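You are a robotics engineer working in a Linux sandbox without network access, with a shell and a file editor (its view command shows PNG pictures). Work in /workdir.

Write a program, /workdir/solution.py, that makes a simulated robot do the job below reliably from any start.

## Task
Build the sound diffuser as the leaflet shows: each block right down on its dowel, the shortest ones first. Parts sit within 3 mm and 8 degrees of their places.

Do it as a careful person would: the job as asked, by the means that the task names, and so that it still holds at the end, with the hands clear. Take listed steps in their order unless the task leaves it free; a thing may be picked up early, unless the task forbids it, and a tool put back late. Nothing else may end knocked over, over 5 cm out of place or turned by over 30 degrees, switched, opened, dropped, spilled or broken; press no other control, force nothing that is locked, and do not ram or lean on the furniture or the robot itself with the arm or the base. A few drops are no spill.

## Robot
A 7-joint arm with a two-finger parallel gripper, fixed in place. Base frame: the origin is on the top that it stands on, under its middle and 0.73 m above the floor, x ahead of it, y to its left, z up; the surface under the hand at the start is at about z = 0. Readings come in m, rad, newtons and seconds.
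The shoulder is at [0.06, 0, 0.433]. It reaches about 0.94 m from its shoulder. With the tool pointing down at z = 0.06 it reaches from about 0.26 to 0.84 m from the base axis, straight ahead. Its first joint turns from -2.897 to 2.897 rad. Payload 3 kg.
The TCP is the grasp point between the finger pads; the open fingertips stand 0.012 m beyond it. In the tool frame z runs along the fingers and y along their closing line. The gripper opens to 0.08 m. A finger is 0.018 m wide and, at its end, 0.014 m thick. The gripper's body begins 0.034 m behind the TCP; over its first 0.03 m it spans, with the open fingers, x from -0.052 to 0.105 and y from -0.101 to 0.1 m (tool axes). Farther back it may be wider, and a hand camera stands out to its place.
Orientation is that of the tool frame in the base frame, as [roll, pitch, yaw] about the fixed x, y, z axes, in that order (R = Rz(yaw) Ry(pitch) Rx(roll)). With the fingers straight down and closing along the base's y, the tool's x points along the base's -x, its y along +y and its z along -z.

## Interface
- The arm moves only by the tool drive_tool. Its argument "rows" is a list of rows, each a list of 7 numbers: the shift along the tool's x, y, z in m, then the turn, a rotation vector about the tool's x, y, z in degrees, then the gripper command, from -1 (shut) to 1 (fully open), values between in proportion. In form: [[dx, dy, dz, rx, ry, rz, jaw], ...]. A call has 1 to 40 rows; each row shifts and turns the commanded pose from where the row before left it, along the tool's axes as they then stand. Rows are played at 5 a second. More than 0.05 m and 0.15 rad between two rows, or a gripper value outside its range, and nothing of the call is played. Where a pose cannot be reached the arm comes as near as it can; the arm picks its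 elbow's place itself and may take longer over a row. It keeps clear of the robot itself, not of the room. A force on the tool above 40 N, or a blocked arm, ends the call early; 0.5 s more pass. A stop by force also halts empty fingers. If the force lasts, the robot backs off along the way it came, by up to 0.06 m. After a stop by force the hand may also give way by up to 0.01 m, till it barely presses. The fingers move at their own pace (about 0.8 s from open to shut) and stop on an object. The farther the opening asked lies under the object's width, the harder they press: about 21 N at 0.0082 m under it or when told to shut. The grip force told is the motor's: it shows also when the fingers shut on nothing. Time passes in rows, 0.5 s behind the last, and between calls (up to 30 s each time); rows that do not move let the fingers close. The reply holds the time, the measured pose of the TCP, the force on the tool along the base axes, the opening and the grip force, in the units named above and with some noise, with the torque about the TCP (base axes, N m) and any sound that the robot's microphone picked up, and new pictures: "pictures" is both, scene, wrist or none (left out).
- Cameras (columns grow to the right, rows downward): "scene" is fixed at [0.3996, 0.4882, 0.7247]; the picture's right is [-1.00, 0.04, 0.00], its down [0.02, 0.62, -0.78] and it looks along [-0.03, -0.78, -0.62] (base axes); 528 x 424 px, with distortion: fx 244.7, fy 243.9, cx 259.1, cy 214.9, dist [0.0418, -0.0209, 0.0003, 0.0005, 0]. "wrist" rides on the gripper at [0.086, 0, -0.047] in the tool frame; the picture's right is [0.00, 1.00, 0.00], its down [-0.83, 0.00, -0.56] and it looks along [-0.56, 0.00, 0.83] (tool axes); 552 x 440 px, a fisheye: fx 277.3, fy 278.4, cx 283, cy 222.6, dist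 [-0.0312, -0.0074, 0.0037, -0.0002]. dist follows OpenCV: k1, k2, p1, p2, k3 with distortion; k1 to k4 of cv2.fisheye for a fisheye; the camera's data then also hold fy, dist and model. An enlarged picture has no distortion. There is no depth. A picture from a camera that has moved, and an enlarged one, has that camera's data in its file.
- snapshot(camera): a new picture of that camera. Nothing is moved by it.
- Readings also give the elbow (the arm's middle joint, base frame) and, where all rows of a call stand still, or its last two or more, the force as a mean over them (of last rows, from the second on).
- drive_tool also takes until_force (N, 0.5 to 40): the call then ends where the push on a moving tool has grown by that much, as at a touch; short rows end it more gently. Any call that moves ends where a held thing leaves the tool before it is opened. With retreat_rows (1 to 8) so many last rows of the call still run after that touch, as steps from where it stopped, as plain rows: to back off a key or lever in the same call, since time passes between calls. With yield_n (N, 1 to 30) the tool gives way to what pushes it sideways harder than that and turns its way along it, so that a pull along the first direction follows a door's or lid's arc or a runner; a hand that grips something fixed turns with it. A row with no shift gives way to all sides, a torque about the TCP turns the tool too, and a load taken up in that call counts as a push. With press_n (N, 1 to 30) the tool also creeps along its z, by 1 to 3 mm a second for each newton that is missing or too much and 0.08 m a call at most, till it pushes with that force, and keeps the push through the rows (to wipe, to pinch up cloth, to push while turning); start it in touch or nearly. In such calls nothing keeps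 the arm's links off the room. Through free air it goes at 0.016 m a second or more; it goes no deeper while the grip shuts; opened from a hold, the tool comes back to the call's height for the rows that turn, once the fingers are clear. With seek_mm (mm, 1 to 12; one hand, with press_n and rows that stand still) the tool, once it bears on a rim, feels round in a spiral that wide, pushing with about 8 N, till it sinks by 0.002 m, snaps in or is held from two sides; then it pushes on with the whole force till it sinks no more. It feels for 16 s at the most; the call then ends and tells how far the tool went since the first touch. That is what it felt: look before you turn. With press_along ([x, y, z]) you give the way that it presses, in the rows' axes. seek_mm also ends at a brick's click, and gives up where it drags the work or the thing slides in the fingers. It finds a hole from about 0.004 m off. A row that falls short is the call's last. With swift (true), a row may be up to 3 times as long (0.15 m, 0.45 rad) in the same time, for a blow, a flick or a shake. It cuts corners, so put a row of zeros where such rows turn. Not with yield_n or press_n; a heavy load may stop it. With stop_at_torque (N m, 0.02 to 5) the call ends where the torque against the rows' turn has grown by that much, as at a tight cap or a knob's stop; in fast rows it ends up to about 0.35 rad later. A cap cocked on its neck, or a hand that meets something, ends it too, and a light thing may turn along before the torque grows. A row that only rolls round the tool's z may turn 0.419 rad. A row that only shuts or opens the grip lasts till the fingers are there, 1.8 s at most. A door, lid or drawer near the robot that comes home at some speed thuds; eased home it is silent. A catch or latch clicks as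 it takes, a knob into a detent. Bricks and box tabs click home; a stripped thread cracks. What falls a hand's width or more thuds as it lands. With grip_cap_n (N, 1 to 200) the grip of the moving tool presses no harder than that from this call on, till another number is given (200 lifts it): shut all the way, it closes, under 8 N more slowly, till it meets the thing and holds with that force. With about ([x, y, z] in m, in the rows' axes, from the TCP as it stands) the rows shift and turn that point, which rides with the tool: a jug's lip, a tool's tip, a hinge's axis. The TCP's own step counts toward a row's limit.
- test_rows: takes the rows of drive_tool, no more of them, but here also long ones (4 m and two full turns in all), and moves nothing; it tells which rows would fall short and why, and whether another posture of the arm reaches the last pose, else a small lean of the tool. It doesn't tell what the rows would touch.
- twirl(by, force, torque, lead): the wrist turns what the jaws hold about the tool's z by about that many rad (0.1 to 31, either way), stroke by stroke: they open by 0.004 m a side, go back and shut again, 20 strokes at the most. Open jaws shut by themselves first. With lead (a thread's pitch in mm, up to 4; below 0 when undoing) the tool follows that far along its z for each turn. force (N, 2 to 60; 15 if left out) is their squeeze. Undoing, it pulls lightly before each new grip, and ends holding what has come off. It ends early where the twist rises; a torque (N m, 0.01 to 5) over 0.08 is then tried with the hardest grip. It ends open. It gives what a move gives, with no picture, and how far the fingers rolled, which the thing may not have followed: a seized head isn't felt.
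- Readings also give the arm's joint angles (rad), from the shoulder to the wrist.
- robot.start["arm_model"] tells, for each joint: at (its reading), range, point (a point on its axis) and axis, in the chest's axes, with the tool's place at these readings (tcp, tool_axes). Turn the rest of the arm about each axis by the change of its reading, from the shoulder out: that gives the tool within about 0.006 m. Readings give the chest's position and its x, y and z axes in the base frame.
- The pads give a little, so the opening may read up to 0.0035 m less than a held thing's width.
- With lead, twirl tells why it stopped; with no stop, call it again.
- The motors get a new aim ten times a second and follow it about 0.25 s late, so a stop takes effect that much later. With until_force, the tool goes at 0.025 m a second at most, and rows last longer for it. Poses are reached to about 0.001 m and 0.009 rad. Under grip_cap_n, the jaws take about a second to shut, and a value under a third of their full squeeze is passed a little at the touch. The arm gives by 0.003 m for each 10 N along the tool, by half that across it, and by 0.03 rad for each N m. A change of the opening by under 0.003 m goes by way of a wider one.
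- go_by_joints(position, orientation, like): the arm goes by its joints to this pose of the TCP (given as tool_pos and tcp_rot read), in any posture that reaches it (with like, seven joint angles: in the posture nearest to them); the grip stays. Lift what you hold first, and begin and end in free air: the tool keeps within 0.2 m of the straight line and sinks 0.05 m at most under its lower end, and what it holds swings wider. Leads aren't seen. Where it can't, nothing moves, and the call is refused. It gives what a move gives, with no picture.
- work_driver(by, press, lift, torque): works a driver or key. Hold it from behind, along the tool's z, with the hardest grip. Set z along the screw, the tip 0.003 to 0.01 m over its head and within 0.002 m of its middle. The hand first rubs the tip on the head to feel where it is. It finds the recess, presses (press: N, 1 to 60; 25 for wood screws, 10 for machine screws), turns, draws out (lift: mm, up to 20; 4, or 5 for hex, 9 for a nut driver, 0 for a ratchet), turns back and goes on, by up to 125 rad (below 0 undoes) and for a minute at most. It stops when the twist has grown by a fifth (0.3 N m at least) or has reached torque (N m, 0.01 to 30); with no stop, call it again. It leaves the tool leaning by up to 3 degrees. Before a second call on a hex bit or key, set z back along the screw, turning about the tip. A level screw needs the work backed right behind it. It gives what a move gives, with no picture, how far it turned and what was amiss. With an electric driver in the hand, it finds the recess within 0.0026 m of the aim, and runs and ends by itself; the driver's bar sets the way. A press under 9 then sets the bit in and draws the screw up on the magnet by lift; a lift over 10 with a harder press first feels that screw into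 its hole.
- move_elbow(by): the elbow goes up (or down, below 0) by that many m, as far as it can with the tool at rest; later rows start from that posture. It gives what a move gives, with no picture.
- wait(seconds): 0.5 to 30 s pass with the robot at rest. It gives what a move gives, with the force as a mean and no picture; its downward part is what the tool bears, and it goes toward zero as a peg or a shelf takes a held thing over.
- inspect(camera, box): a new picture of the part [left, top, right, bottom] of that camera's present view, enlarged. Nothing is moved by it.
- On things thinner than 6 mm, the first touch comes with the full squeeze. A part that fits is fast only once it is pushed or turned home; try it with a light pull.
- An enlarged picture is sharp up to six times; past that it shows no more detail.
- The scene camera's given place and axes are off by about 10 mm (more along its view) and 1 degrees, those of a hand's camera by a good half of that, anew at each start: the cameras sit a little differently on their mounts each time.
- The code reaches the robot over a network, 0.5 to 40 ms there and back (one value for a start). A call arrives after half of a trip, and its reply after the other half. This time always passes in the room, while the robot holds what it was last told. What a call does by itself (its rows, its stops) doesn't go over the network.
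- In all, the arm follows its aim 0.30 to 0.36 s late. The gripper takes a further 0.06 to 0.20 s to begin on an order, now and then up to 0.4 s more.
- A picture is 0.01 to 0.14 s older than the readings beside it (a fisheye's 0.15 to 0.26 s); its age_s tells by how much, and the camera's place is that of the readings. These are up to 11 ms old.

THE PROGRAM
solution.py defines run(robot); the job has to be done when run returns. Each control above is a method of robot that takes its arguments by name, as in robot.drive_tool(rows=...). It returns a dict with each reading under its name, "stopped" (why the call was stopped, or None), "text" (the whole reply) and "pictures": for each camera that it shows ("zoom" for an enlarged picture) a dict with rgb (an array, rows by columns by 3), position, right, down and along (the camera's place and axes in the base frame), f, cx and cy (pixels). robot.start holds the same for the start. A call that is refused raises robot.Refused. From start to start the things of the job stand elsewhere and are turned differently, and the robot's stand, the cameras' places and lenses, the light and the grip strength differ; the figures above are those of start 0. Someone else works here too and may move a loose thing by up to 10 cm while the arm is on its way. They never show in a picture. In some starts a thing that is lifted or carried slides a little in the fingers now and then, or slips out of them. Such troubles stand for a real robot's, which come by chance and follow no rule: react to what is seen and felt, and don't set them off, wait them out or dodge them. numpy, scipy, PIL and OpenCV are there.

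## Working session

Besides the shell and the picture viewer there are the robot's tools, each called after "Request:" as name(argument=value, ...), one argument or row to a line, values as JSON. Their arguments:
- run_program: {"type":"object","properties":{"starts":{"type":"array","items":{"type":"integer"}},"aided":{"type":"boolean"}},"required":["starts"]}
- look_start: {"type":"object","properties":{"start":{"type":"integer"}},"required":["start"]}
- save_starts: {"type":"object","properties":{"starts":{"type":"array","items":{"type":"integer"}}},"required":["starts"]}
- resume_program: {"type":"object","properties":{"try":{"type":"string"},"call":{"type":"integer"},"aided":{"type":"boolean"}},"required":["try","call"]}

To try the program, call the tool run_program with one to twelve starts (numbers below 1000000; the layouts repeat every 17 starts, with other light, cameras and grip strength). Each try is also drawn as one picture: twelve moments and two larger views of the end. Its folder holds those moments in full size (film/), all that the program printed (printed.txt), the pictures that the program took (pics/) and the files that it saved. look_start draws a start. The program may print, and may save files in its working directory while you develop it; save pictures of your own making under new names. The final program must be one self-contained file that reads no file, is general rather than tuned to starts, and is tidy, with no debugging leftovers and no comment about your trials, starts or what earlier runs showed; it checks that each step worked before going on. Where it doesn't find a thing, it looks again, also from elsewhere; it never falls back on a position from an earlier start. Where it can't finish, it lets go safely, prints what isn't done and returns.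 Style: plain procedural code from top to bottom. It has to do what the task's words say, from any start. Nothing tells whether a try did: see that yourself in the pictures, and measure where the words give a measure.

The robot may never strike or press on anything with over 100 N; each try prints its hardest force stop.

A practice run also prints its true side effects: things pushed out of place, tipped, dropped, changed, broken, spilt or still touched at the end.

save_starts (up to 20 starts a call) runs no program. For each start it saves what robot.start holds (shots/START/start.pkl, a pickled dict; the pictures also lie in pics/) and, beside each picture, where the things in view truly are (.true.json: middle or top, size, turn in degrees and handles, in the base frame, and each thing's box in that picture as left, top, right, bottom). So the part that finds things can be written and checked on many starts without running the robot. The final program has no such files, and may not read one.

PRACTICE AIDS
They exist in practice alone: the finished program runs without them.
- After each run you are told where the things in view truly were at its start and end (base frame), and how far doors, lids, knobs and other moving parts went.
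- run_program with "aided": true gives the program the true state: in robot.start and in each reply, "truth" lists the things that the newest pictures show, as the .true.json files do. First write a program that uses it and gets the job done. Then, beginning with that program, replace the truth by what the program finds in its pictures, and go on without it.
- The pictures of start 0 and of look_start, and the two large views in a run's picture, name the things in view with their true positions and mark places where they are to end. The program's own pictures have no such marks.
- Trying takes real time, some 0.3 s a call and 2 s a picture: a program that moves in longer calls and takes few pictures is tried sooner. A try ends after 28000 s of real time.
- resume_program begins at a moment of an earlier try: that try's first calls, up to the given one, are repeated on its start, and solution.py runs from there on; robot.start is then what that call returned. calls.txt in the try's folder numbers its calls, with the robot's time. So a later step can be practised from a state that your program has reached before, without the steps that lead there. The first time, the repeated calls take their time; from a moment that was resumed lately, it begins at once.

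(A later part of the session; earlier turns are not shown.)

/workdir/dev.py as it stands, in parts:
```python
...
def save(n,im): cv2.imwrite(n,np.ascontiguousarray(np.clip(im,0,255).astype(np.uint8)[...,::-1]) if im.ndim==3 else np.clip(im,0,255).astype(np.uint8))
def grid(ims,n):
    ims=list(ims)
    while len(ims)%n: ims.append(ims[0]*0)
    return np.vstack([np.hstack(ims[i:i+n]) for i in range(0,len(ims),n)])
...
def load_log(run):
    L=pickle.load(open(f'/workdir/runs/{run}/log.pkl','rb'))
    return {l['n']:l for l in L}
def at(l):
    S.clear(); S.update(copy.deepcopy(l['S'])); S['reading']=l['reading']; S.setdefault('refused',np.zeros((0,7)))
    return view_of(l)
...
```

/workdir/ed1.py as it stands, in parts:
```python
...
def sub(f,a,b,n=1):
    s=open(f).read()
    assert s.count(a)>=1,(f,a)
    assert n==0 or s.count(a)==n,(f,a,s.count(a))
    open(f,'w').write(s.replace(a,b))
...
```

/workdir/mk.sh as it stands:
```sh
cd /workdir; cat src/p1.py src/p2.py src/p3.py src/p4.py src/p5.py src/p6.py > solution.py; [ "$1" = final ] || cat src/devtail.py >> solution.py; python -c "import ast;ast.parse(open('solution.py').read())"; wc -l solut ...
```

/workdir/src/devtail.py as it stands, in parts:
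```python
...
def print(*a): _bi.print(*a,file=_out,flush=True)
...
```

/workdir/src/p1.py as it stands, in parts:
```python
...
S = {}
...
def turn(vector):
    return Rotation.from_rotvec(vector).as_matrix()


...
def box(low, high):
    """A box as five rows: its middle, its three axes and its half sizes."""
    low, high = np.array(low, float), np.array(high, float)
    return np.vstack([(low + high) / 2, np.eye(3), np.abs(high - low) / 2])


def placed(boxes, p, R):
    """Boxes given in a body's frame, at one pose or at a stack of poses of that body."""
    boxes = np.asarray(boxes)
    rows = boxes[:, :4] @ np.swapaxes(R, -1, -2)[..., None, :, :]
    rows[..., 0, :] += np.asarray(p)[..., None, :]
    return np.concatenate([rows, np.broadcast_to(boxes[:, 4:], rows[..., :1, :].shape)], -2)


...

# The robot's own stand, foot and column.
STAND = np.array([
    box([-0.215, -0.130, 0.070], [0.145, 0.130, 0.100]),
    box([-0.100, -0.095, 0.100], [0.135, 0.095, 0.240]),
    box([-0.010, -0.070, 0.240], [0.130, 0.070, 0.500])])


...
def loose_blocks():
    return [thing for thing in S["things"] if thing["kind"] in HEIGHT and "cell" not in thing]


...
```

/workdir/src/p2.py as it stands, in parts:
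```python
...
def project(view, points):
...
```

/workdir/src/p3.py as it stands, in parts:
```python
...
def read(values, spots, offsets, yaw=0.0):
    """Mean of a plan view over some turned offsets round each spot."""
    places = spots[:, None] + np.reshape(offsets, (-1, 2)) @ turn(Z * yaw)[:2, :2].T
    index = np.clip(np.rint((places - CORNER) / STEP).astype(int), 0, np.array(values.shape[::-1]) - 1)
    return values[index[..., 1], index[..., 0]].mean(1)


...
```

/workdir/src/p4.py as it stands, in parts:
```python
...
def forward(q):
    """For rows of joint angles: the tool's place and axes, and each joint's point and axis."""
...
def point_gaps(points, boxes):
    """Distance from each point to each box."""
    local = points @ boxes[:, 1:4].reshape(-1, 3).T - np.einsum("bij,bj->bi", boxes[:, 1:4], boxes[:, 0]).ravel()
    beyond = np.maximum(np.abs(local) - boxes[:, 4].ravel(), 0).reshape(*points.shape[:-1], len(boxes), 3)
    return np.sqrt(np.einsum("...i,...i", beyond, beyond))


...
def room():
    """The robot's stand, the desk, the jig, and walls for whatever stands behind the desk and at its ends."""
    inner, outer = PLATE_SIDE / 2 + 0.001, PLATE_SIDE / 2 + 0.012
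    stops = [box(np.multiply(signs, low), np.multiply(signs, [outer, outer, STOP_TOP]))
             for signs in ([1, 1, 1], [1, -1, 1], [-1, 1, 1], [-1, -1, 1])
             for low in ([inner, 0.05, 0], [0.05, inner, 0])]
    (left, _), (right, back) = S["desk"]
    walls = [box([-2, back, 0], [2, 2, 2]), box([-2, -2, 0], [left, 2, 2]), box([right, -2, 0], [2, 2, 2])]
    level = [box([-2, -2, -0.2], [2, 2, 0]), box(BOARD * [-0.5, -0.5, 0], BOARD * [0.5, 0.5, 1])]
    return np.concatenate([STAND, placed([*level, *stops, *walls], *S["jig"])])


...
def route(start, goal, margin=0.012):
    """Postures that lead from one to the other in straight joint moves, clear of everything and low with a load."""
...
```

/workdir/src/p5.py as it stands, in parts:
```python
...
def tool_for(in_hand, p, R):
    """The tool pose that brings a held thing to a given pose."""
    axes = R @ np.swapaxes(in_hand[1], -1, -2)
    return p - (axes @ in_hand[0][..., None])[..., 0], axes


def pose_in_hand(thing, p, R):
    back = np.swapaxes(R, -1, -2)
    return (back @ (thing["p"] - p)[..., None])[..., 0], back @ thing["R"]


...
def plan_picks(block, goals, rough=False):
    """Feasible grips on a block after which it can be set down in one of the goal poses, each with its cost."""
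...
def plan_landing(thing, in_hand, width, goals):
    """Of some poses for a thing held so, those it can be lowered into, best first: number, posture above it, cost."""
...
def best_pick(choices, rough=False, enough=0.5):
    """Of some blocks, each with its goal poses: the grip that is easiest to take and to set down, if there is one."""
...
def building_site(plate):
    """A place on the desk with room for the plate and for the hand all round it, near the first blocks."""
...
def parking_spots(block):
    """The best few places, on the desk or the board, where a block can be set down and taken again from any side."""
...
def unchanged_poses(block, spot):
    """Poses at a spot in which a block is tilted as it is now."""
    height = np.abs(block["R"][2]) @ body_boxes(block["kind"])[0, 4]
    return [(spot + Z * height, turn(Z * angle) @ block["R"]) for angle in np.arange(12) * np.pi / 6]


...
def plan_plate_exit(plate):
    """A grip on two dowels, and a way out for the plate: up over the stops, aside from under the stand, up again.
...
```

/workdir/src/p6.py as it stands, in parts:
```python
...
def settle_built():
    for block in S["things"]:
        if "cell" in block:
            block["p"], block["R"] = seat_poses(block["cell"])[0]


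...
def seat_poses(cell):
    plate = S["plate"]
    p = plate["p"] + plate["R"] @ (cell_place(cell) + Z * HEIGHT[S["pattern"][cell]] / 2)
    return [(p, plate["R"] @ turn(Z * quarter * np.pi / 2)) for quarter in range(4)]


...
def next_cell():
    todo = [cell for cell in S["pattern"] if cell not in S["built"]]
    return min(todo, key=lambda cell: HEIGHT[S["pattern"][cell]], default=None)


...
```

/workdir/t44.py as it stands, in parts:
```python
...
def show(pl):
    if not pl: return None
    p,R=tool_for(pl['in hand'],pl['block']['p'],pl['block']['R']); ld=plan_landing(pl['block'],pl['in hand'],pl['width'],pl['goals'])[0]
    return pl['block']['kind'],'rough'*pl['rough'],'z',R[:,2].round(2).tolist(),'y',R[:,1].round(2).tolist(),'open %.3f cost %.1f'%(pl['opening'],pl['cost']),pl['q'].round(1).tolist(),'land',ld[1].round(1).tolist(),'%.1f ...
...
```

View /workdir/v/slab.png

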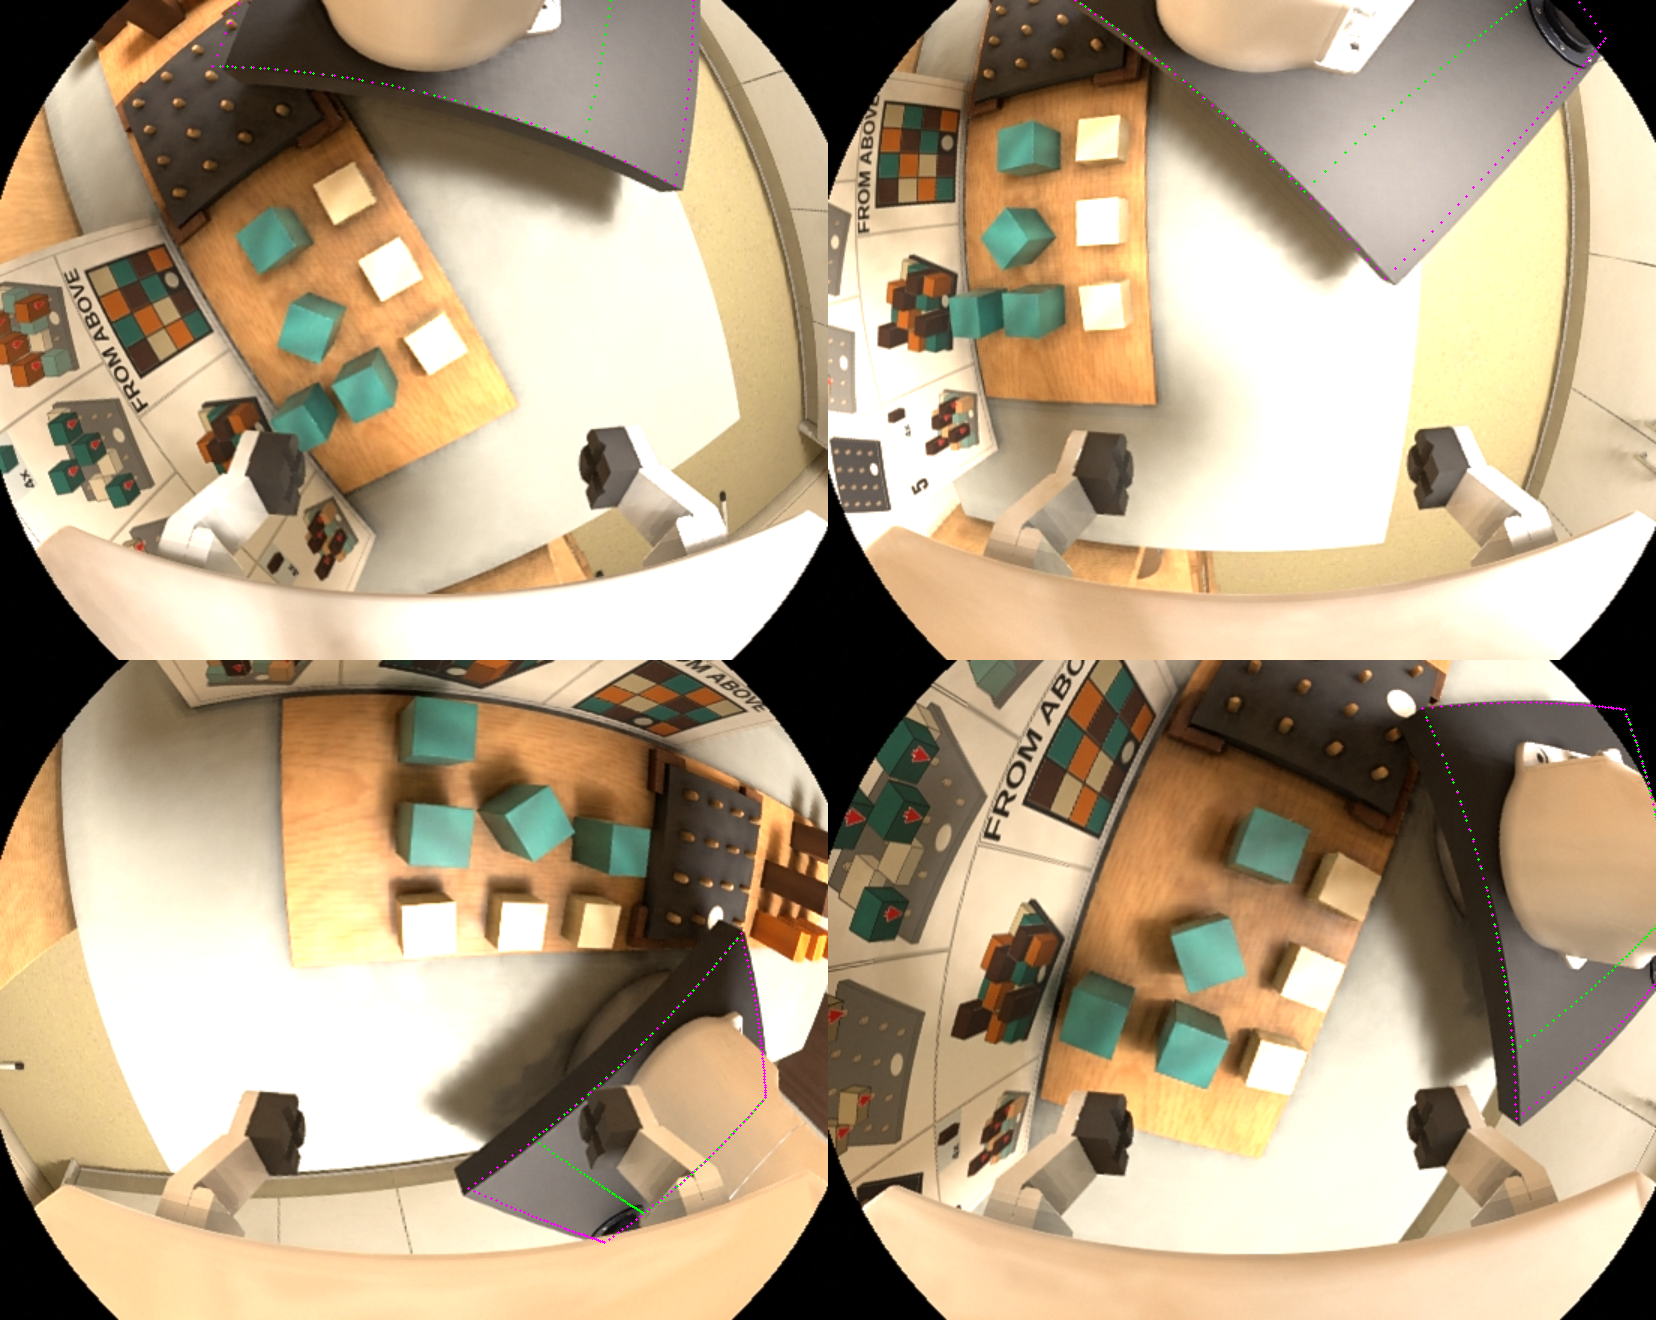

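```bash
cd /workdir && cat > t49.py <<'E'
PARTS=['p1','p2','p3','p4','p5','p6']
exec(open('/workdir/dev.py').read())
L=load_log('024_start106')
out=[]
for n in (25,28,162,255):
    v=at(L[n]); S['mount']=L[max(L)]['S']['mount']
    im=cv2.resize(np.clip(255*(v['rgb']/255)**0.5,0,255).astype(np.uint8),None,fx=1.5,fy=1.5)
    C=np.array([[-0.215,-0.13,0.1],[0.145,-0.13,0.1],[0.145,.21,0.1],[-0.215,.21,0.1],[-0.215,-0.13,0.1]])
    P=np.concatenate([np.linspace(a,b,40) for a,b in zip(C,C[1:])])
    for uv in project(v,P): cv2.circle(im,tuple(np.int32(uv*1.5)),1,(255,0,255),-1)
    a=np.linspace(0,6.28,90)
    for r,z,col in ((0.12,0,(0,255,0)),(0.10,0,(255,255,0))):
        for uv in project(v,np.c_[r*np.cos(a),r*np.sin(a),0*a+z]): cv2.circle(im,tuple(np.int32(uv*1.5)),1,col,-1)
    out.append(im)
save('/workdir/v/slab.png',grid(out,2))
E
python t49.py
```

```text
(no output)
```

View /workdir/v/slab.png

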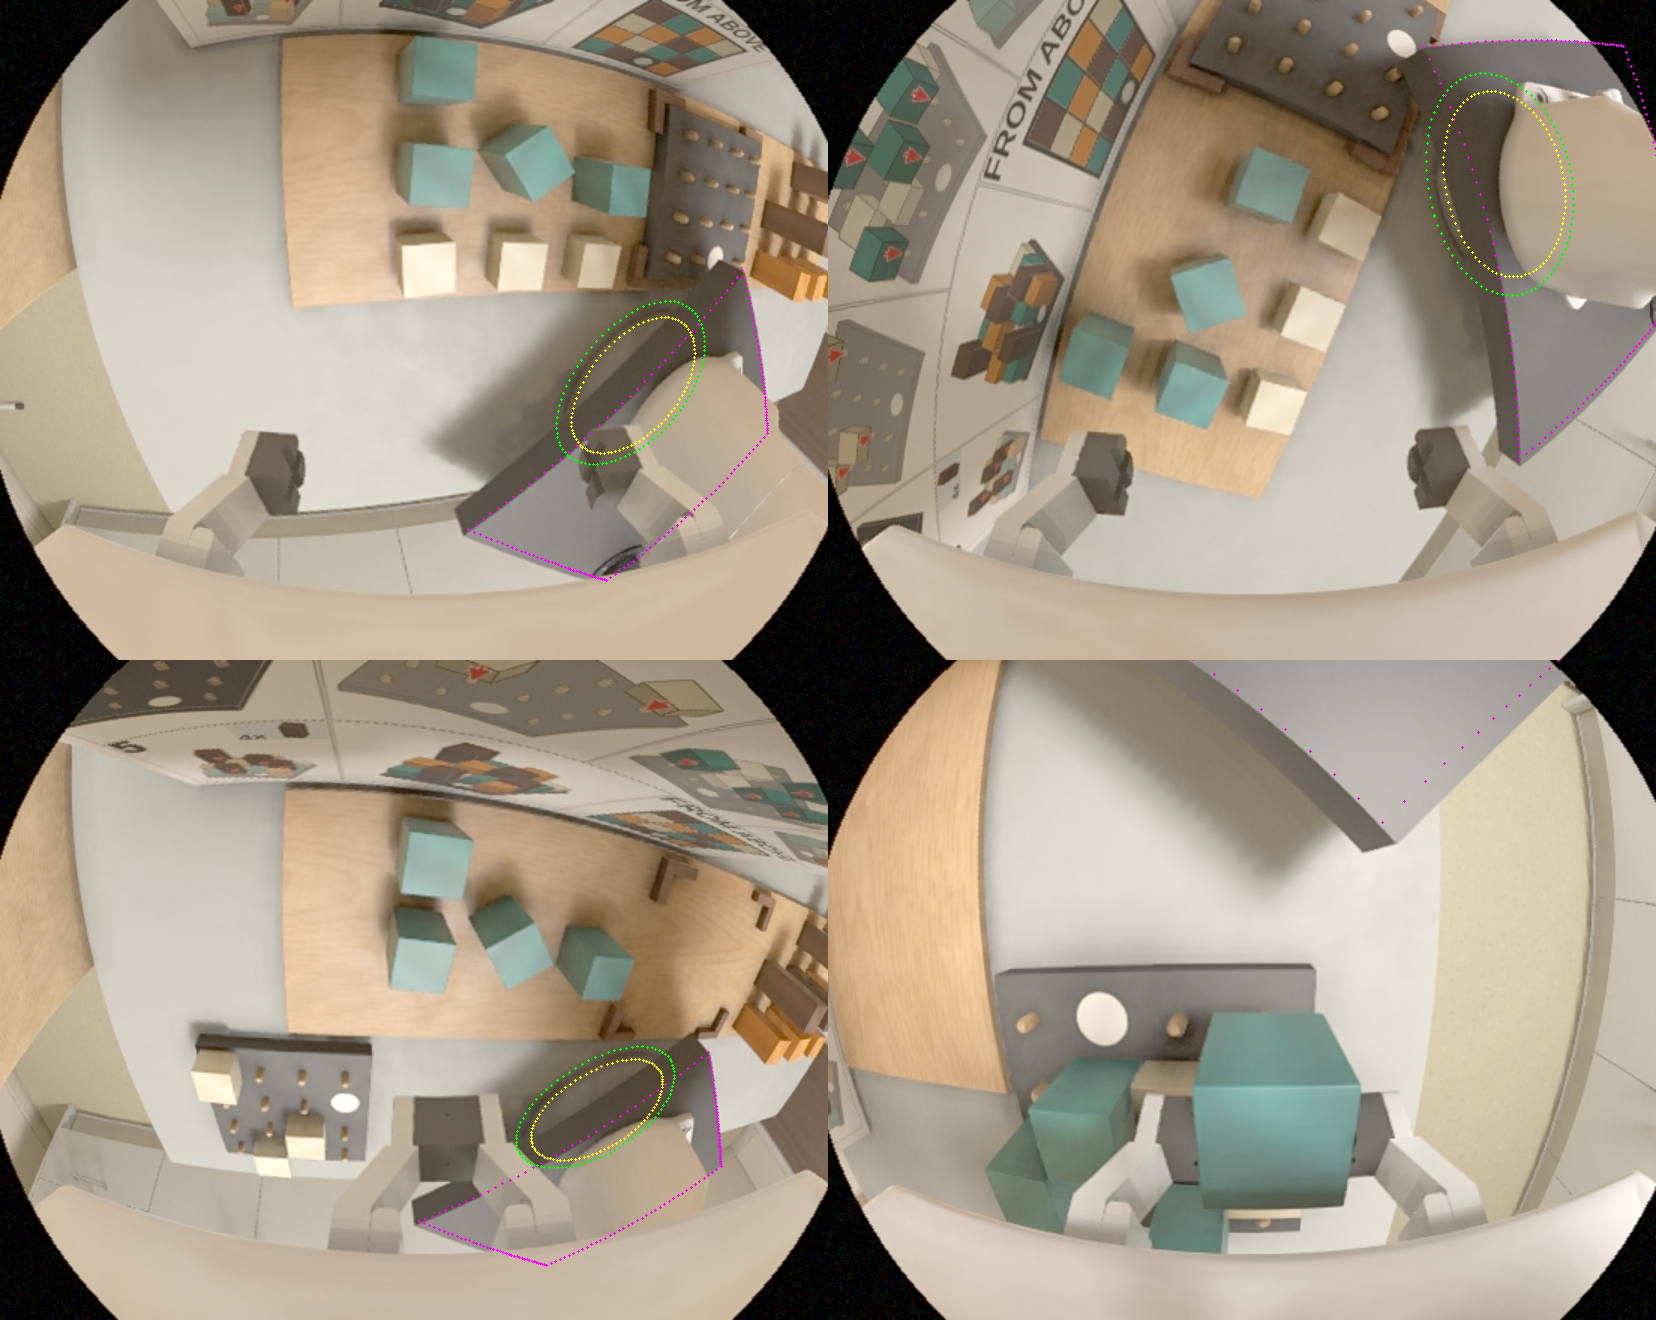

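```bash
cd /workdir && cat runs/023_start106/printed.txt | head -30; sed -n 245,300p runs/023_start106/calls.txt | cut -c1-220; cat t44.py; echo ----; cat t46.py; cat ed1.py
```

```text
Setback: the teal part slipped out of the fingers.
Setback: the fingers did not close on the teal part.
Setback: the fingers did not close on the teal part.
Setback: the fingers did not close on the teal part.
Setback: the fingers did not close on the teal part.
Setback: the fingers did not close on the teal part.
Setback: the fingers did not close on the teal part.
Not done: 1 teal, 4 orange, 4 brown blocks are not known to sit on their dowels.
245 387.3 s snapshot
246 389.6 s go_by_joints
247 390.7 s wait
248 390.7 s snapshot
249 394.0 s go_by_joints
250 395.1 s wait
251 395.1 s snapshot
252 403.6 s drive_tool
253 408.3 s go_by_joints
254 409.3 s wait
255 409.3 s snapshot
256 413.6 s drive_tool
257 414.6 s drive_tool
258 416.5 s drive_tool
259 418.1 s drive_tool
260 422.7 s drive_tool
261 424.9 s go_by_joints
262 425.9 s wait
263 425.9 s snapshot
264 429.6 s go_by_joints
265 430.6 s wait
266 430.6 s snapshot
267 433.0 s go_by_joints
268 434.0 s wait
269 434.0 s snapshot
270 440.4 s go_by_joints
271 441.4 s wait
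272 441.4 s snapshot
273 448.4 s drive_tool
274 453.6 s go_by_joints
275 454.6 s wait
276 454.7 s snapshot
277 458.9 s drive_tool
278 460.8 s drive_tool
279 462.4 s drive_tool
280 464.0 s drive_tool
281 468.8 s drive_tool
282 470.7 s go_by_joints
283 471.7 s wait
284 471.7 s snapshot
285 474.6 s go_by_joints
286 475.7 s wait
287 475.7 s snapshot
288 479.9 s go_by_joints
289 480.9 s wait
290 480.9 s snapshot
291 489.2 s go_by_joints
292 490.2 s wait
293 490.2 s snapshot
294 498.4 s drive_tool
295 503.4 s go_by_joints
296 504.4 s wait
297 504.4 s snapshot
298 508.5 s drive_tool
299 510.1 s drive_tool
300 511.9 s drive_tool
PARTS=['p1','p2','p3','p4','p5','p6']
exec(open('dev.py').read())
def show(pl):
    if not pl: return None
    p,R=tool_for(pl['in hand'],pl['block']['p'],pl['block']['R']); ld=plan_landing(pl['block'],pl['in hand'],pl['width'],pl['goals'])[0]
    return pl['block']['kind'],'rough'*pl['rough'],'z',R[:,2].round(2).tolist(),'y',R[:,1].round(2).tolist(),'open %.3f cost %.1f'%(pl['opening'],pl['cost']),pl['q'].round(1).tolist(),'land',ld[1].round(1).tolist(),'%.1f'%ld[2]
if __name__=='__main__':
    L=load_log('020_start0'); ns=sorted(L); n=[n for n in ns if len(L[n]['S']['built'])==11][0]; at(L[n]); S['setbacks']=0
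    t=time.time(); print(show(best_pick([(b,seat_poses((0,0))) for b in loose_blocks() if b['kind']=='brown'])),time.time()-t)
    L=load_log('020_start8'); ns=sorted(L); at(L[ns[-1]]); S['setbacks']=0; b=loose_blocks()[0]
    t=time.time(); print(len(plan_picks(b,[(b['p']+Z,b['R'])])),time.time()-t)
    for sp in parking_spots(b):
        t=time.time(); pl=best_pick([(b,unchanged_poses(b,sp))],True); print(sp,show(pl),time.time()-t)
----
PARTS=['p1','p2','p3','p4','p5','p6']
exec(open('dev.py').read())
L=load_log('025_start106')
for n,l in L.items():
    if n<66: print(n,np.array(l['reading']['joint angles']),np.array(l['reading']['tool_pos'])*1000,[(t['centre'],t.get('tilt')) for t in l['truth'] if 'teal' in t['name'] and abs(t['centre'][0]-.305)<.02 or 'cream' in t['name'] and abs(t['centre'][1]-.246)<.02 and t['centre'][0]<.3])
import re
def sub(f,a,b,n=1):
    s=open(f).read()
    assert s.count(a)>=1,(f,a)
    assert n==0 or s.count(a)==n,(f,a,s.count(a))
    open(f,'w').write(s.replace(a,b))
def cut(f,name,new):
    s=open(f).read()
    m=re.search(r'^def %s\(.*?(?=\n\n\n|\Z)'%name,s,re.S|re.M)
    assert m,name
    open(f,'w').write(s[:m.start()]+new.strip('\n')+('\n' if m.end()==len(s) else '')+s[m.end():])
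```

```bash
cd /workdir && cp -r src src_023 && python - <<'E'
exec(open('ed1.py').read())
sub('src/p1.py','''# The robot's own stand, foot and column.
STAND = np.array([
    box([-0.215, -0.130, 0.070], [0.145, 0.130, 0.100]),
    box([-0.100, -0.095, 0.100], [0.135, 0.095, 0.240]),
    box([-0.010, -0.070, 0.240], [0.130, 0.070, 0.500])])
''','''# The robot's own stand, foot and column, and a wide berth round the pole on the stand's back corner.
STAND = np.array([
    box([-0.215, -0.130, 0.070], [0.145, 0.217, 0.100]),
    box([-0.100, -0.095, 0.100], [0.135, 0.095, 0.240]),
    box([-0.010, -0.070, 0.240], [0.130, 0.070, 0.500])])
POLE = box([-0.233, 0.110, 0.100], [-0.123, 0.220, 0.900])
''')
sub('src/p4.py','return np.concatenate([STAND, placed([*level, *stops, *walls], *S["jig"])])','return np.concatenate([STAND, [POLE], placed([*level, *stops, *walls], *S["jig"])])')
E
cat > t50.py <<'E'
PARTS=['p1','p2','p3','p4','p5','p6']
exec(open('dev.py').read())
def sim(run,verbose=True,site=None):
    L=load_log(run); ns=sorted(L); n=[n for n in ns if L[n]['S'].get('surveyed')][0]; at(L[n]); S['setbacks']=0; S['doubt']=None; S['reading']=dict(S['reading'])
    plate=S['plate']; site=building_site(plate) if site is None else site
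    q,path=plan_plate_exit(plate)
    ih=pose_in_hand(plate,*path[1]); S['reading']['joint angles']=q
    goals=[(site,S['jig'][1]@turn(Z*k*np.pi/2)) for k in range(4)]
    ld=plan_landing(plate,ih,0.0646,goals); plate['p'],plate['R']=goals[ld[0][0]]
    print(run,'site',site.round(3),'quarter',ld[0][0],'cost %.1f'%ld[0][2])
    tot=0
    while next_cell():
        c=next_cell(); kind=S['pattern'][c]; S['reading']['gripper_width']=0.05
        pl=best_pick([(b,seat_poses(c)) for b in loose_blocks() if b['kind']==kind])
        if not pl: print('NO PLAN',c,kind); return
        b=pl['block']; S['reading']['joint angles']=pl['q']
        ld=plan_landing(b,pl['in hand'],pl['width'],pl['goals'])[0]
        p,R=tool_for(pl['in hand'],b['p'],b['R'])
        b.update({'in hand':pl['in hand'],'width':pl['width']}); S['held']=b; S['reading']['gripper_width']=pl['width']
        r=route(pl['q'],ld[1])
        slab=None
        if r:
            line=np.concatenate([np.linspace(a,c2,20) for a,c2 in zip([pl['q'],*r],r)]); P=forward(line)[0]
            slab=point_gaps(P*[1,1,0]+Z*0.085,STAND[:1])[:,0]
        if verbose: print(' ',c,kind,'lean %.0f cost %.1f land %.1f'%(np.degrees(np.arcsin(R[2,0])),pl['cost'],ld[2]),ld[1].round(1),'route',r and (len(r),'top %.2f slab %.3f near %.2f'%(P[:,2].max(),slab.min(),(np.linalg.norm(np.diff(P,axis=0),axis=1)*(slab[1:]<0.06)).sum())))
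        S['held']=None; del b['in hand']; b['cell']=c; S['built'][c]=kind; settle_built(); S['reading']['joint angles']=ld[1]
if __name__=='__main__':
    for r in sys.argv[1:]: sim(r)
E
ls -d runs/02[124]*; time python t50.py 024_start106 022_start1 2>&1 | tail -40
```

```text
runs/021_start0
runs/021_start1
runs/021_start10
runs/021_start5
runs/021_start6
runs/021_start7
runs/021_start8
runs/021_start9
runs/022_start11
runs/022_start12
runs/022_start14
runs/022_start16
runs/022_start19
runs/022_start20
runs/022_start21
runs/022_start24
runs/022_start25
runs/022_start30
runs/024_start102
runs/024_start106
024_start106 site [0.31 0.25 0.02] quarter 1 cost 1.6
  (0, 3) cream lean 0 cost 2.6 land 2.1 [ 0.6  0.5 -0.   2.6 -0.   0.1  1.4] route (1, 'top 0.09 slab 0.177 near 0.00')
  (1, 0) cream lean 10 cost 4.0 land 2.2 [0.9 0.4 0.  2.6 0.1 0.3 0.1] route (1, 'top 0.09 slab 0.126 near 0.00')
  (2, 1) cream lean 0 cost 7.0 land 1.7 [ 0.8  0.4 -0.   2.8 -0.  -0.1 -0.7] route (3, 'top 0.13 slab 0.075 near 0.00')
  (0, 1) teal lean 0 cost 0.0 land 0.5 [ 0.8  0.4 -0.   2.6 -0.   0.1  0. ] route (2, 'top 0.12 slab 0.215 near 0.00')
  (1, 3) teal lean 0 cost 0.2 land 0.3 [ 0.6  0.4 -0.   2.7 -0.   0.1 -0.2] route (1, 'top 0.12 slab 0.223 near 0.00')
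  (2, 2) teal lean 20 cost 0.4 land 1.1 [ 0.7  0.2  0.   2.7 -0.   0.6 -0. ] route (2, 'top 0.15 slab 0.166 near 0.00')
  (3, 0) teal lean 20 cost 1.5 land 0.9 [ 1.   0.3 -0.   2.8  0.2  0.5  0. ] route (2, 'top 0.12 slab 0.088 near 0.00')
  (0, 2) orange lean 0 cost 0.8 land 1.1 [ 0.7  0.2 -0.   2.7 -0.   0.3 -1.6] route (8, 'top 0.24 slab 0.079 near 0.00')
  (1, 1) orange lean 0 cost 1.2 land 1.2 [ 0.8  0.  -0.   2.8 -0.   0.3 -1.5] route (7, 'top 0.22 slab 0.061 near 0.00')
  (2, 0) orange lean 10 cost 2.2 land 1.5 [ 1.   0.  -0.   2.8  0.1  0.5  0.1] route (5, 'top 0.19 slab 0.076 near 0.00')
  (3, 3) orange lean 10 cost 3.4 land 1.5 [ 0.6 -0.   0.   2.9 -0.1  0.4 -0.1] route (5, 'top 0.22 slab 0.098 near 0.00')
  (0, 0) brown lean 0 cost 0.0 land 1.1 [ 0.9  0.1 -0.   2.7 -0.   0.4  0.1] route (8, 'top 0.26 slab 0.120 near 0.00')
  (1, 2) brown lean 0 cost 0.0 land 1.6 [ 0.7 -0.  -0.   2.8 -0.   0.4 -0.1] route (5, 'top 0.22 slab 0.116 near 0.00')
  (2, 3) brown lean 0 cost 0.0 land 1.3 [ 0.6 -0.2 -0.   2.9 -0.   0.5 -0.2] route (4, 'top 0.25 slab 0.124 near 0.00')
  (3, 1) brown lean 10 cost 1.0 land 1.6 [ 0.9 -0.2 -0.   2.9  0.   0.6  0. ] route (3, 'top 0.22 slab 0.105 near 0.00')
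Traceback (most recent call last):
  File "/workdir/t50.py", line 28, in <module>
    for r in sys.argv[1:]: sim(r)
                           ~~~^^^
  File "/workdir/t50.py", line 4, in sim
    L=load_log(run); ns=sorted(L); n=[n for n in ns if L[n]['S'].get('surveyed')][0]; at(L[n]); S['setbacks']=0; S['doubt']=None; S['reading']=dict(S['reading'])
  File "<string>", line 35, in load_log
FileNotFoundError: [Errno 2] No such file or directory: '/workdir/runs/022_start1/log.pkl'
real	0m35.338s
user	0m27.208s
sys	0m8.430s
```

```bash
cd /workdir && cut -c1-230 runs/025_start106/dev.txt | grep -v "^\(t:\|tool_pos\|tcp_rot\|force\|ft_t\|gripper_w\|finger_f\|joint an\|elbow\|joints al\|chest\)" | head -60; grep -n "STOCK\|slipped" runs/02[124]*/dev.txt | grep -v "\[\]" | cut -c1-200 | head -70
```

```text
{(0, 3): 'cream', (1, 0): 'cream', (2, 1): 'cream', (0, 1): 'teal', (1, 3): 'teal', (2, 2): 'teal'}
  #1 drive_tool z=0.1394 w=0.0000 F=[-0.2, -0.5, 0.7]: stopped in row 8: the held thing left the tool; the commanded pose is now the measured one 
{'stopped': None, 'text': "would fall short: row 2, 3, 4, 5, 6, 7, 8 (row 2: the arm would meet the robot's body; short by 0.029 m and 0.0 rad; another posture of the arm reaches the last pose)", 'would fall short': "row 2, 3, 4, 
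  plate [304.79 246.07] -45.44 agrees 0.71 of 746 err [-0.2  0.1  1. ] yaw -0.4 tilt 0/0.0
  hole unseen [-0.72 -0.69 -0.  ]
#11 t=384 STOCK 15 [('teal', [0.164, 0.134, 0.019], 'up -0.00 agrees 0.62', 'err [-0.1 -0.5  0. ] yaw -36.2 tilt 90/90.0')]
  hole  [-0.72 -0.69 -0.  ]
#14 t=389 PICK ROUGH teal [0.164, 0.134, 0.019] head -162 lean 29 w 62/80 rise 0.06 cost 2.6 [ 0.9  0.3 -0.   2.9  0.2  0.5  0.5]
  hole  [-0.72 -0.7  -0.  ]
  #21 TEXT t: 404.2
out of reach, approached as far as the arm can: row 7 (row 7: the arm would meet the robot's body; short by 0.003 m and 0.0 rad)
joints a
  #21 drive_tool z=0.0526 w=0.0798 F=[-0.8, 0.1, 0.1]:  [('out of reach, approached as far as the arm can', "row 7 (row 7: the arm would meet the robot's body; short by 0.003 m and 0.0 rad)")]
  before grip err [ 0.6 -0.4  0. ] yaw -35.7 tilt 90/90.0 agrees 0.69
Setback: the fingers did not close on the teal part.
  #24 TEXT t: 408.9
out of reach, approached as far as the arm can: row 1 (row 1: the arm would meet the robot's body; short by 0.005 m and 0.0 rad)
joints
  #24 drive_tool z=0.0525 w=0.0693 F=[-0.6, -0.2, 0.4]:  [('out of reach, approached as far as the arm can', "row 1 (row 1: the arm would meet the robot's body; short by 0.005 m and 0.0 rad)")]
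  plate [305.18 246.28] -45.31 agrees 0.74 of 403 err [0.2 0.3 1. ] yaw -0.3 tilt 0/0.0
  hole unseen [-0.86 -0.51 -0.  ]
#33 t=422 STOCK 15 [('teal', [0.172, 0.113, 0.019], 'up -0.00 agrees 0.61', 'err [-0.2  0.2  0. ] yaw -13.0 tilt 90/90.0')]
  hole  [-0.86 -0.51 -0.  ]
#36 t=430 PICK ROUGH teal [0.172, 0.113, 0.019] head -160 lean 33 w 48/68 rise 0.06 cost 2.7 [0.8 0.4 0.  2.8 0.  0.6 0.5]
  hole  [-0.86 -0.52 -0.  ]
  before grip err [-0.2  0.1  0. ] yaw -12.7 tilt 90/90.0 agrees 0.91
  in hand [-10.04   5.56  14.  ] w 0.0380
#45 t=449 SET DOWN [0.389, 0.061, 0.028]
  held [-7.44  2.77 13.5 ] err [0.9 2.1 0.4] yaw -26.9 tilt 90/80.5
  held [-7.78  2.7  13.53] err [0.4 2.5 0.6] yaw 36.2 tilt 80/89.2
  #59 drive_tool z=0.0513 w=0.0379 F=[-0.4, -0.1, -0.5]: stopped in row 5: touch 
  let go #59 t=464 bottom 8.6
  plate [304.93 246.16] -45.51 agrees 0.73 of 834 
#70 t=479 STOCK 15 []
#70 t=479 PICK  teal [0.386, 0.055, 0.028] head -154 lean -30 w 38/58 rise 0.05 cost 6.7 [ 1.   0.5 -0.6  2.8  2.7  0.6 -2.6]
  hole  [-0.9  -0.44 -0.  ]
  before grip err [0.2 0.5 0. ] yaw -13.7 tilt 90/90.0 agrees 0.60
  in hand [-7.11 -0.06 16.22] w 0.0373
#78 t=495 SEAT (3, 0)
  held [-7.29  0.09 16.25] err [ 0.3 -0.5 -0. ] yaw -0.2 tilt 0/0.6
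  plate [304.6 246.2] -45.46 agrees 0.77 of 260 err [-0.4  0.2  1. ] yaw -0.5 tilt 0/0.0
  offs 37:0.5/0.3 37:0.5/0.4 37:0.5/0.4 37:0.5/0.4 37:0.5/0.4
  lowered False above 37.4 entry 30 off [ 0.41 -0.31]
  held [-7.07  0.12 16.56] err [ 1.   0.1 -0.1] yaw 0.0 tilt 1/0.9
  plate [304.75 246.39] -45.36 agrees 0.77 of 260 err [-0.3  0.4  1. ] yaw -0.4 tilt 0/0.0
  offs 37:1.2/0.2 36:0.4/0.2 36:0.4/0.2 36:0.4/0.2 36:0.4/0.2
  lowered False above 35.6 entry 30 off [-0.43  0.02]
  held [-6.78  0.14 16.63] err [-0.  -0.2  0.8] yaw 0.5 tilt 2/0.4
  plate [304.59 246.4 ] -45.34 agrees 0.76 of 261 err [-0.4  0.4  1. ] yaw -0.3 tilt 0/0.0
  offs 37:0.9/0.3 37:0.9/0.3 37:0.9/0.3 37:0.9/0.3 37:0.9/0.3
  lowered False above 36.9 entry 30 off [-0.86  0.05]
  held [-6.77  0.15 16.62] err [ 0.8 -1.   0.3] yaw 0.4 tilt 2/0.1
  plate [304.53 246.2 ] -45.43 agrees 0.76 of 261 err [-0.5  0.2  1. ] yaw -0.4 tilt 0/0.0
  offs 37:0.5/0.2 35:0.4/0.5 35:0.4/0.5 35:0.4/0.5 34:1.4/0.5
  lowered False above 34.1 entry 30 off [-1.13  0.78]
CAPPED
END #136 t=600
runs/021_start5/dev.txt:25:#122 t=202 STOCK 15 [('cream', [0.304, 0.067, 0.024], 'up 1.00 agrees 0.77', 'err [-0.3  0.2  0. ] yaw -0.6 tilt 0/0.0')]
runs/021_start5/dev.txt:100:Setback: the orange part slipped out of the fingers.
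runs/021_start5/dev.txt:102:#304 t=490 STOCK 15 [('orange', [0.21, 0.032, 0.026], 'up -0.18 agrees 0.86', 'err [ 0.2  0.3 -0.1] yaw 1.0 tilt 100/79.9')]
runs/021_start5/dev.txt:142:Setback: the orange part slipped out of the fingers.
runs/021_start5/dev.txt:145:#429 t=712 STOCK 15 [('orange', [0.364, 0.08, 0.028], 'up -0.00 agrees 0.83', 'err [-0.2  0.4 -0. ] yaw -5.3 tilt 90/90.0')]
runs/021_start7/dev.txt:5:Setback: the plate part slipped out of the fingers.
runs/021_start7/dev.txt:6:#60 t=100 STOCK 15 [('plate', [0.159, -0.185, 0.027], 'up 1.00 agrees 0.70', 'err [-0.  -0.5  1. ] yaw 0.0 tilt 0/0.0')]
runs/021_start7/dev.txt:31:Setback: the cream part slipped out of the fingers.
runs/021_start7/dev.txt:32:#144 t=260 STOCK 15 [('cream', [0.274, 0.023, 0.024], 'up 1.00 agrees 0.69', 'err [ 0.3 -0.1  0. ] yaw -0.7 tilt 0/0.0')]
runs/021_start7/dev.txt:105:Setback: the orange part slipped out of the fingers.
runs/021_start7/dev.txt:106:#306 t=532 STOCK 15 [('orange', [-0.102, -0.348, 0.049], 'up 1.00 agrees 0.69', 'err [-1.1  0.4  0. ] yaw 0.2 tilt 0/0.0')]
runs/021_start7/dev.txt:149:Setback: the orange part slipped out of the fingers.
runs/021_start7/dev.txt:151:#438 t=761 STOCK 15 [('orange', [0.004, -0.248, 0.049], 'up 1.00 agrees 0.57', 'err [0.  0.5 0. ] yaw 0.2 tilt 0/0.0')]
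runs/021_start8/dev.txt:28:Setback: the cream part slipped out of the fingers.
runs/021_start8/dev.txt:30:#129 t=216 STOCK 15 [('cream', [0.248, 0.216, 0.033], 'up 1.00 agrees 0.87', 'err [-0.1  0.3 -0. ] yaw -0.3 tilt 0/0.0')]
runs/021_start8/dev.txt:59:Setback: the teal part slipped out of the fingers.
runs/021_start8/dev.txt:62:#204 t=347 STOCK 15 [('teal', [0.383, 0.091, 0.036], 'up 1.00 agrees 0.85', 'err [-0.6 -0.3 -0.5] yaw 0.0 tilt 0/0.0')]
runs/021_start8/dev.txt:181:Setback: the brown part slipped out of the fingers.
runs/021_start8/dev.txt:182:#540 t=934 STOCK 15 [('brown', [0.049, -0.293, 0.062], 'up 1.00 agrees 0.72', 'err [ 0.4 -0.3 -0.5] yaw -0.7 tilt 0/0.0')]
runs/022_start11/dev.txt:85:Setback: the teal part slipped out of the fingers.
runs/022_start11/dev.txt:87:#252 t=407 STOCK 15 [('teal', [0.271, -0.075, 0.036], 'up 1.00 agrees 0.73', 'err [ 0.3 -0.2 -0.5] yaw 0.1 tilt 0/0.0')]
runs/022_start12/dev.txt:159:Setback: the brown part slipped out of the fingers.
runs/022_start12/dev.txt:161:#482 t=780 STOCK 15 [('brown', [0.046, -0.393, 0.062], 'up 1.00 agrees 0.70', 'err [-0.2  0.3 -0.5] yaw 0.3 tilt 0/0.0')]
runs/022_start14/dev.txt:13:#93 t=152 STOCK 15 [('cream', [0.376, 0.118, 0.024], 'up 1.00 agrees 0.79', 'err [0.3 0.8 0. ] yaw 0.2 tilt 0/0.0')]
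runs/022_start20/dev.txt:6:Setback: the plate part slipped out of the fingers.
runs/022_start20/dev.txt:7:#74 t=121 STOCK 15 [('plate', [0.276, 0.19, 0.038], 'up 0.97 agrees 0.80', 'err [0.1 0.3 0.6] yaw 0.1 tilt 14/14.2')]
runs/022_start24/dev.txt:110:Setback: the orange part slipped out of the fingers.
runs/022_start24/dev.txt:111:#316 t=525 STOCK 15 [('orange', [-0.051, -0.396, 0.049], 'up 1.00 agrees 0.82', 'err [-0.2  0.6  0. ] yaw -0.5 tilt 0/0.0')]
runs/024_start102/dev.txt:34:Setback: the cream part slipped out of the fingers.
runs/024_start102/dev.txt:35:#144 t=237 STOCK 15 [('cream', [0.22, -0.031, 0.024], 'up 1.00 agrees 0.88', 'err [-0.2  0.2  0. ] yaw -0.1 tilt 0/0.0')]
runs/024_start102/dev.txt:72:Setback: the teal part slipped out of the fingers.
runs/024_start102/dev.txt:73:#240 t=400 STOCK 15 [('teal', [0.318, -0.02, 0.036], 'up 1.00 agrees 0.84', 'err [ 0.  -0.2 -0.5] yaw 0.9 tilt 0/0.0')]
runs/024_start102/dev.txt:157:Setback: the brown part slipped out of the fingers.
runs/024_start102/dev.txt:159:#514 t=852 STOCK 15 [('brown', [0.198, -0.23, 0.028], 'up -0.00 agrees 0.77', 'err [ 0.3 -0.5 -0. ] yaw -3.6 tilt 90/90.0')]
runs/024_start106/dev.txt:45:Setback: the teal part slipped out of the fingers.
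runs/024_start106/dev.txt:46:#168 t=270 STOCK 15 [('teal', [0.418, -0.02, 0.036], 'up 1.00 agrees 0.73', 'err [ 0.2  0.6 -0.5] yaw 0.3 tilt 0/0.0')]
```

```bash
cd /workdir && cat t43.py; nproc; cat > t51.py <<'E'
exec(open('t44.py').read().split("if __name__")[0])
L=load_log('025_start106'); print(sorted(L))
for n in (17,39):
    n=min(L,key=lambda k:abs(k-n)); at(L[n]); S['doubt']=None
    b=[b for b in loose_blocks() if b['kind']=='teal'][0]; print(b['p'],b['R'][:,2])
    t=time.time(); print('direct',show(best_pick([(b,seat_poses((3,0)))])),time.time()-t)
    print('any',len(plan_picks(b,[(b['p']+Z,b['R'])])))
    for sp in parking_spots(b)[:2]:
        t=time.time(); pl=best_pick([(b,unchanged_poses(b,sp))],True); print(sp,show(pl),time.time()-t)
E
python t51.py
```

```text
PARTS=['p1','p2','p3','p4','p5','p6']
exec(open('dev.py').read())
L=load_log('020_start8'); ns=sorted(L); at(L[ns[-1]]); pickle.dump(dict(S),open('state8.pkl','wb'))
b=loose_blocks()[0]; rnd=np.random.default_rng(0)
def sample_pose(kind):
    while True:
        p=U_*rnd.uniform(-0.3,0.3)+N_*rnd.uniform(0.14,0.445); p[2]=0.019+(0.009 if off_board(p)<0 else 0)
        R=turn(Z*rnd.uniform(0,6.3))@turn(Y*np.pi/2)
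        if clearance(body_boxes(kind),p[None]+Z*0.0005,R[None],obstacles(b))[0]>0: return p,R
def wide_grips(block,rolls,skews):
    p,R,w,c=grips(block); out=[]
    for roll in rolls:
        for skew in skews:
            T=turn(Z*np.radians(skew))@turn(block['R'][:,2]*np.radians(roll))
            need=(SIDE*(np.cos(np.radians(roll)))+0.02*abs(np.sin(np.radians(roll)))+0.018*abs(np.sin(np.radians(skew))))/np.cos(np.radians(skew))
            out.append((p+Z*abs(np.sin(np.radians(roll)))*0.012,T@R,np.full(len(p),need)))
    return [np.concatenate(x) for x in zip(*out)]
im=np.full((420,760,3),255,np.uint8); f=lambda p:(int((p@U_+0.38)*1000),int((0.48-p@N_)*1000))
cnt=np.zeros(5)
for i in range(150):
    b['p'],b['R']=sample_pose('brown'); world=obstacles(); level=4
    for k,(rolls,skews) in enumerate((([0],[0]),([-30,-15,15,30],[0]),([0],[-45,-25,25,45]),([-30,-15,15,30],[-45,-25,25,45]))):
        p,R,w=wide_grips(b,rolls,skews); good=np.zeros(len(p),bool)
        for ww in np.unique(w):
            r=np.flatnonzero(w==ww); r=r[clearance(hand_boxes(min(ww+0.007,0.08)),p[r],R[r],world,0.003)>0.002]; good[r]=True
        r=np.flatnonzero(good); r=rnd.permutation(r)[:40]
        if len(r) and np.isfinite(strokes(p[r],R[r],np.full(len(r),0.01),world)[1]).any(): level=k; break
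    cnt[level]+=1
    cv2.line(im,f(b['p']-b['R'][:,2]*0.045),f(b['p']+b['R'][:,2]*0.045),[(0,170,0),(0,0,255),(0,200,220),(220,150,0),(255,0,0)][level],2)
C=np.stack(np.meshgrid(*[[-1,1]]*3),-1).reshape(-1,3)
for o in obstacles(b):
    if o[4].max()<1: cv2.polylines(im,[cv2.convexHull(np.int32([f(x) for x in o[0]+(C*o[4])@o[1:4]]))],True,(0,0,0),1)
print(cnt); save('v/m.png',im)
2
[5, 8, 11, 14, 19, 27, 30, 33, 36, 41, 53, 57, 64, 67, 70, 74, 100, 109, 118, 127]
[0.16 0.13 0.02] [-0.72 -0.69 -0.  ]
direct None 0.08933568000793457
any 0
[0.39 0.06 0.01] ('teal', 'rough', 'z', [-0.47, -0.25, -0.84], 'y', [-0.12, 0.97, -0.22], 'open 0.080 cost 3.3', [0.2, 0.4, 0.4, 2.9, -0.1, 0.5, 0.7], 'land', [0.2, 0.5, -0.0, 2.5, 0.2, 0.7, 0.5], '0.7') 1.6689395904541016
[0.34 0.03 0.01] ('teal', 'rough', 'z', [-0.57, -0.08, -0.82], 'y', [-0.02, 1.0, -0.08], 'open 0.080 cost 2.9', [0.1, 0.4, 0.4, 2.9, 0.2, 0.4, 0.4], 'land', [0.1, 0.5, 0.0, 2.6, -0.1, 0.6, 0.2], '0.6') 1.3401319980621338
[0.17 0.11 0.02] [-0.86 -0.51 -0.  ]
direct None 0.05467414855957031
any 0
[0.39 0.06 0.01] ('teal', 'rough', 'z', [-0.49, -0.36, -0.8], 'y', [-0.31, 0.92, -0.23], 'open 0.060 cost 3.5', [0.7, 0.4, -0.0, 2.8, 0.1, 0.6, 0.4], 'land', [0.2, 0.6, -0.0, 2.4, 0.0, 0.8, 0.4], '0.5') 1.2254981994628906
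[0.34 0.03 0.01] ('teal', 'rough', 'z', [-0.58, -0.09, -0.81], 'y', [0.04, 0.99, -0.14], 'open 0.080 cost 3.6', [0.0, 0.4, 0.4, 2.8, 0.0, 0.5, 0.5], 'land', [0.1, 0.6, 0.0, 2.5, -0.1, 0.7, 0.3], '0.5') 1.7640581130981445
```

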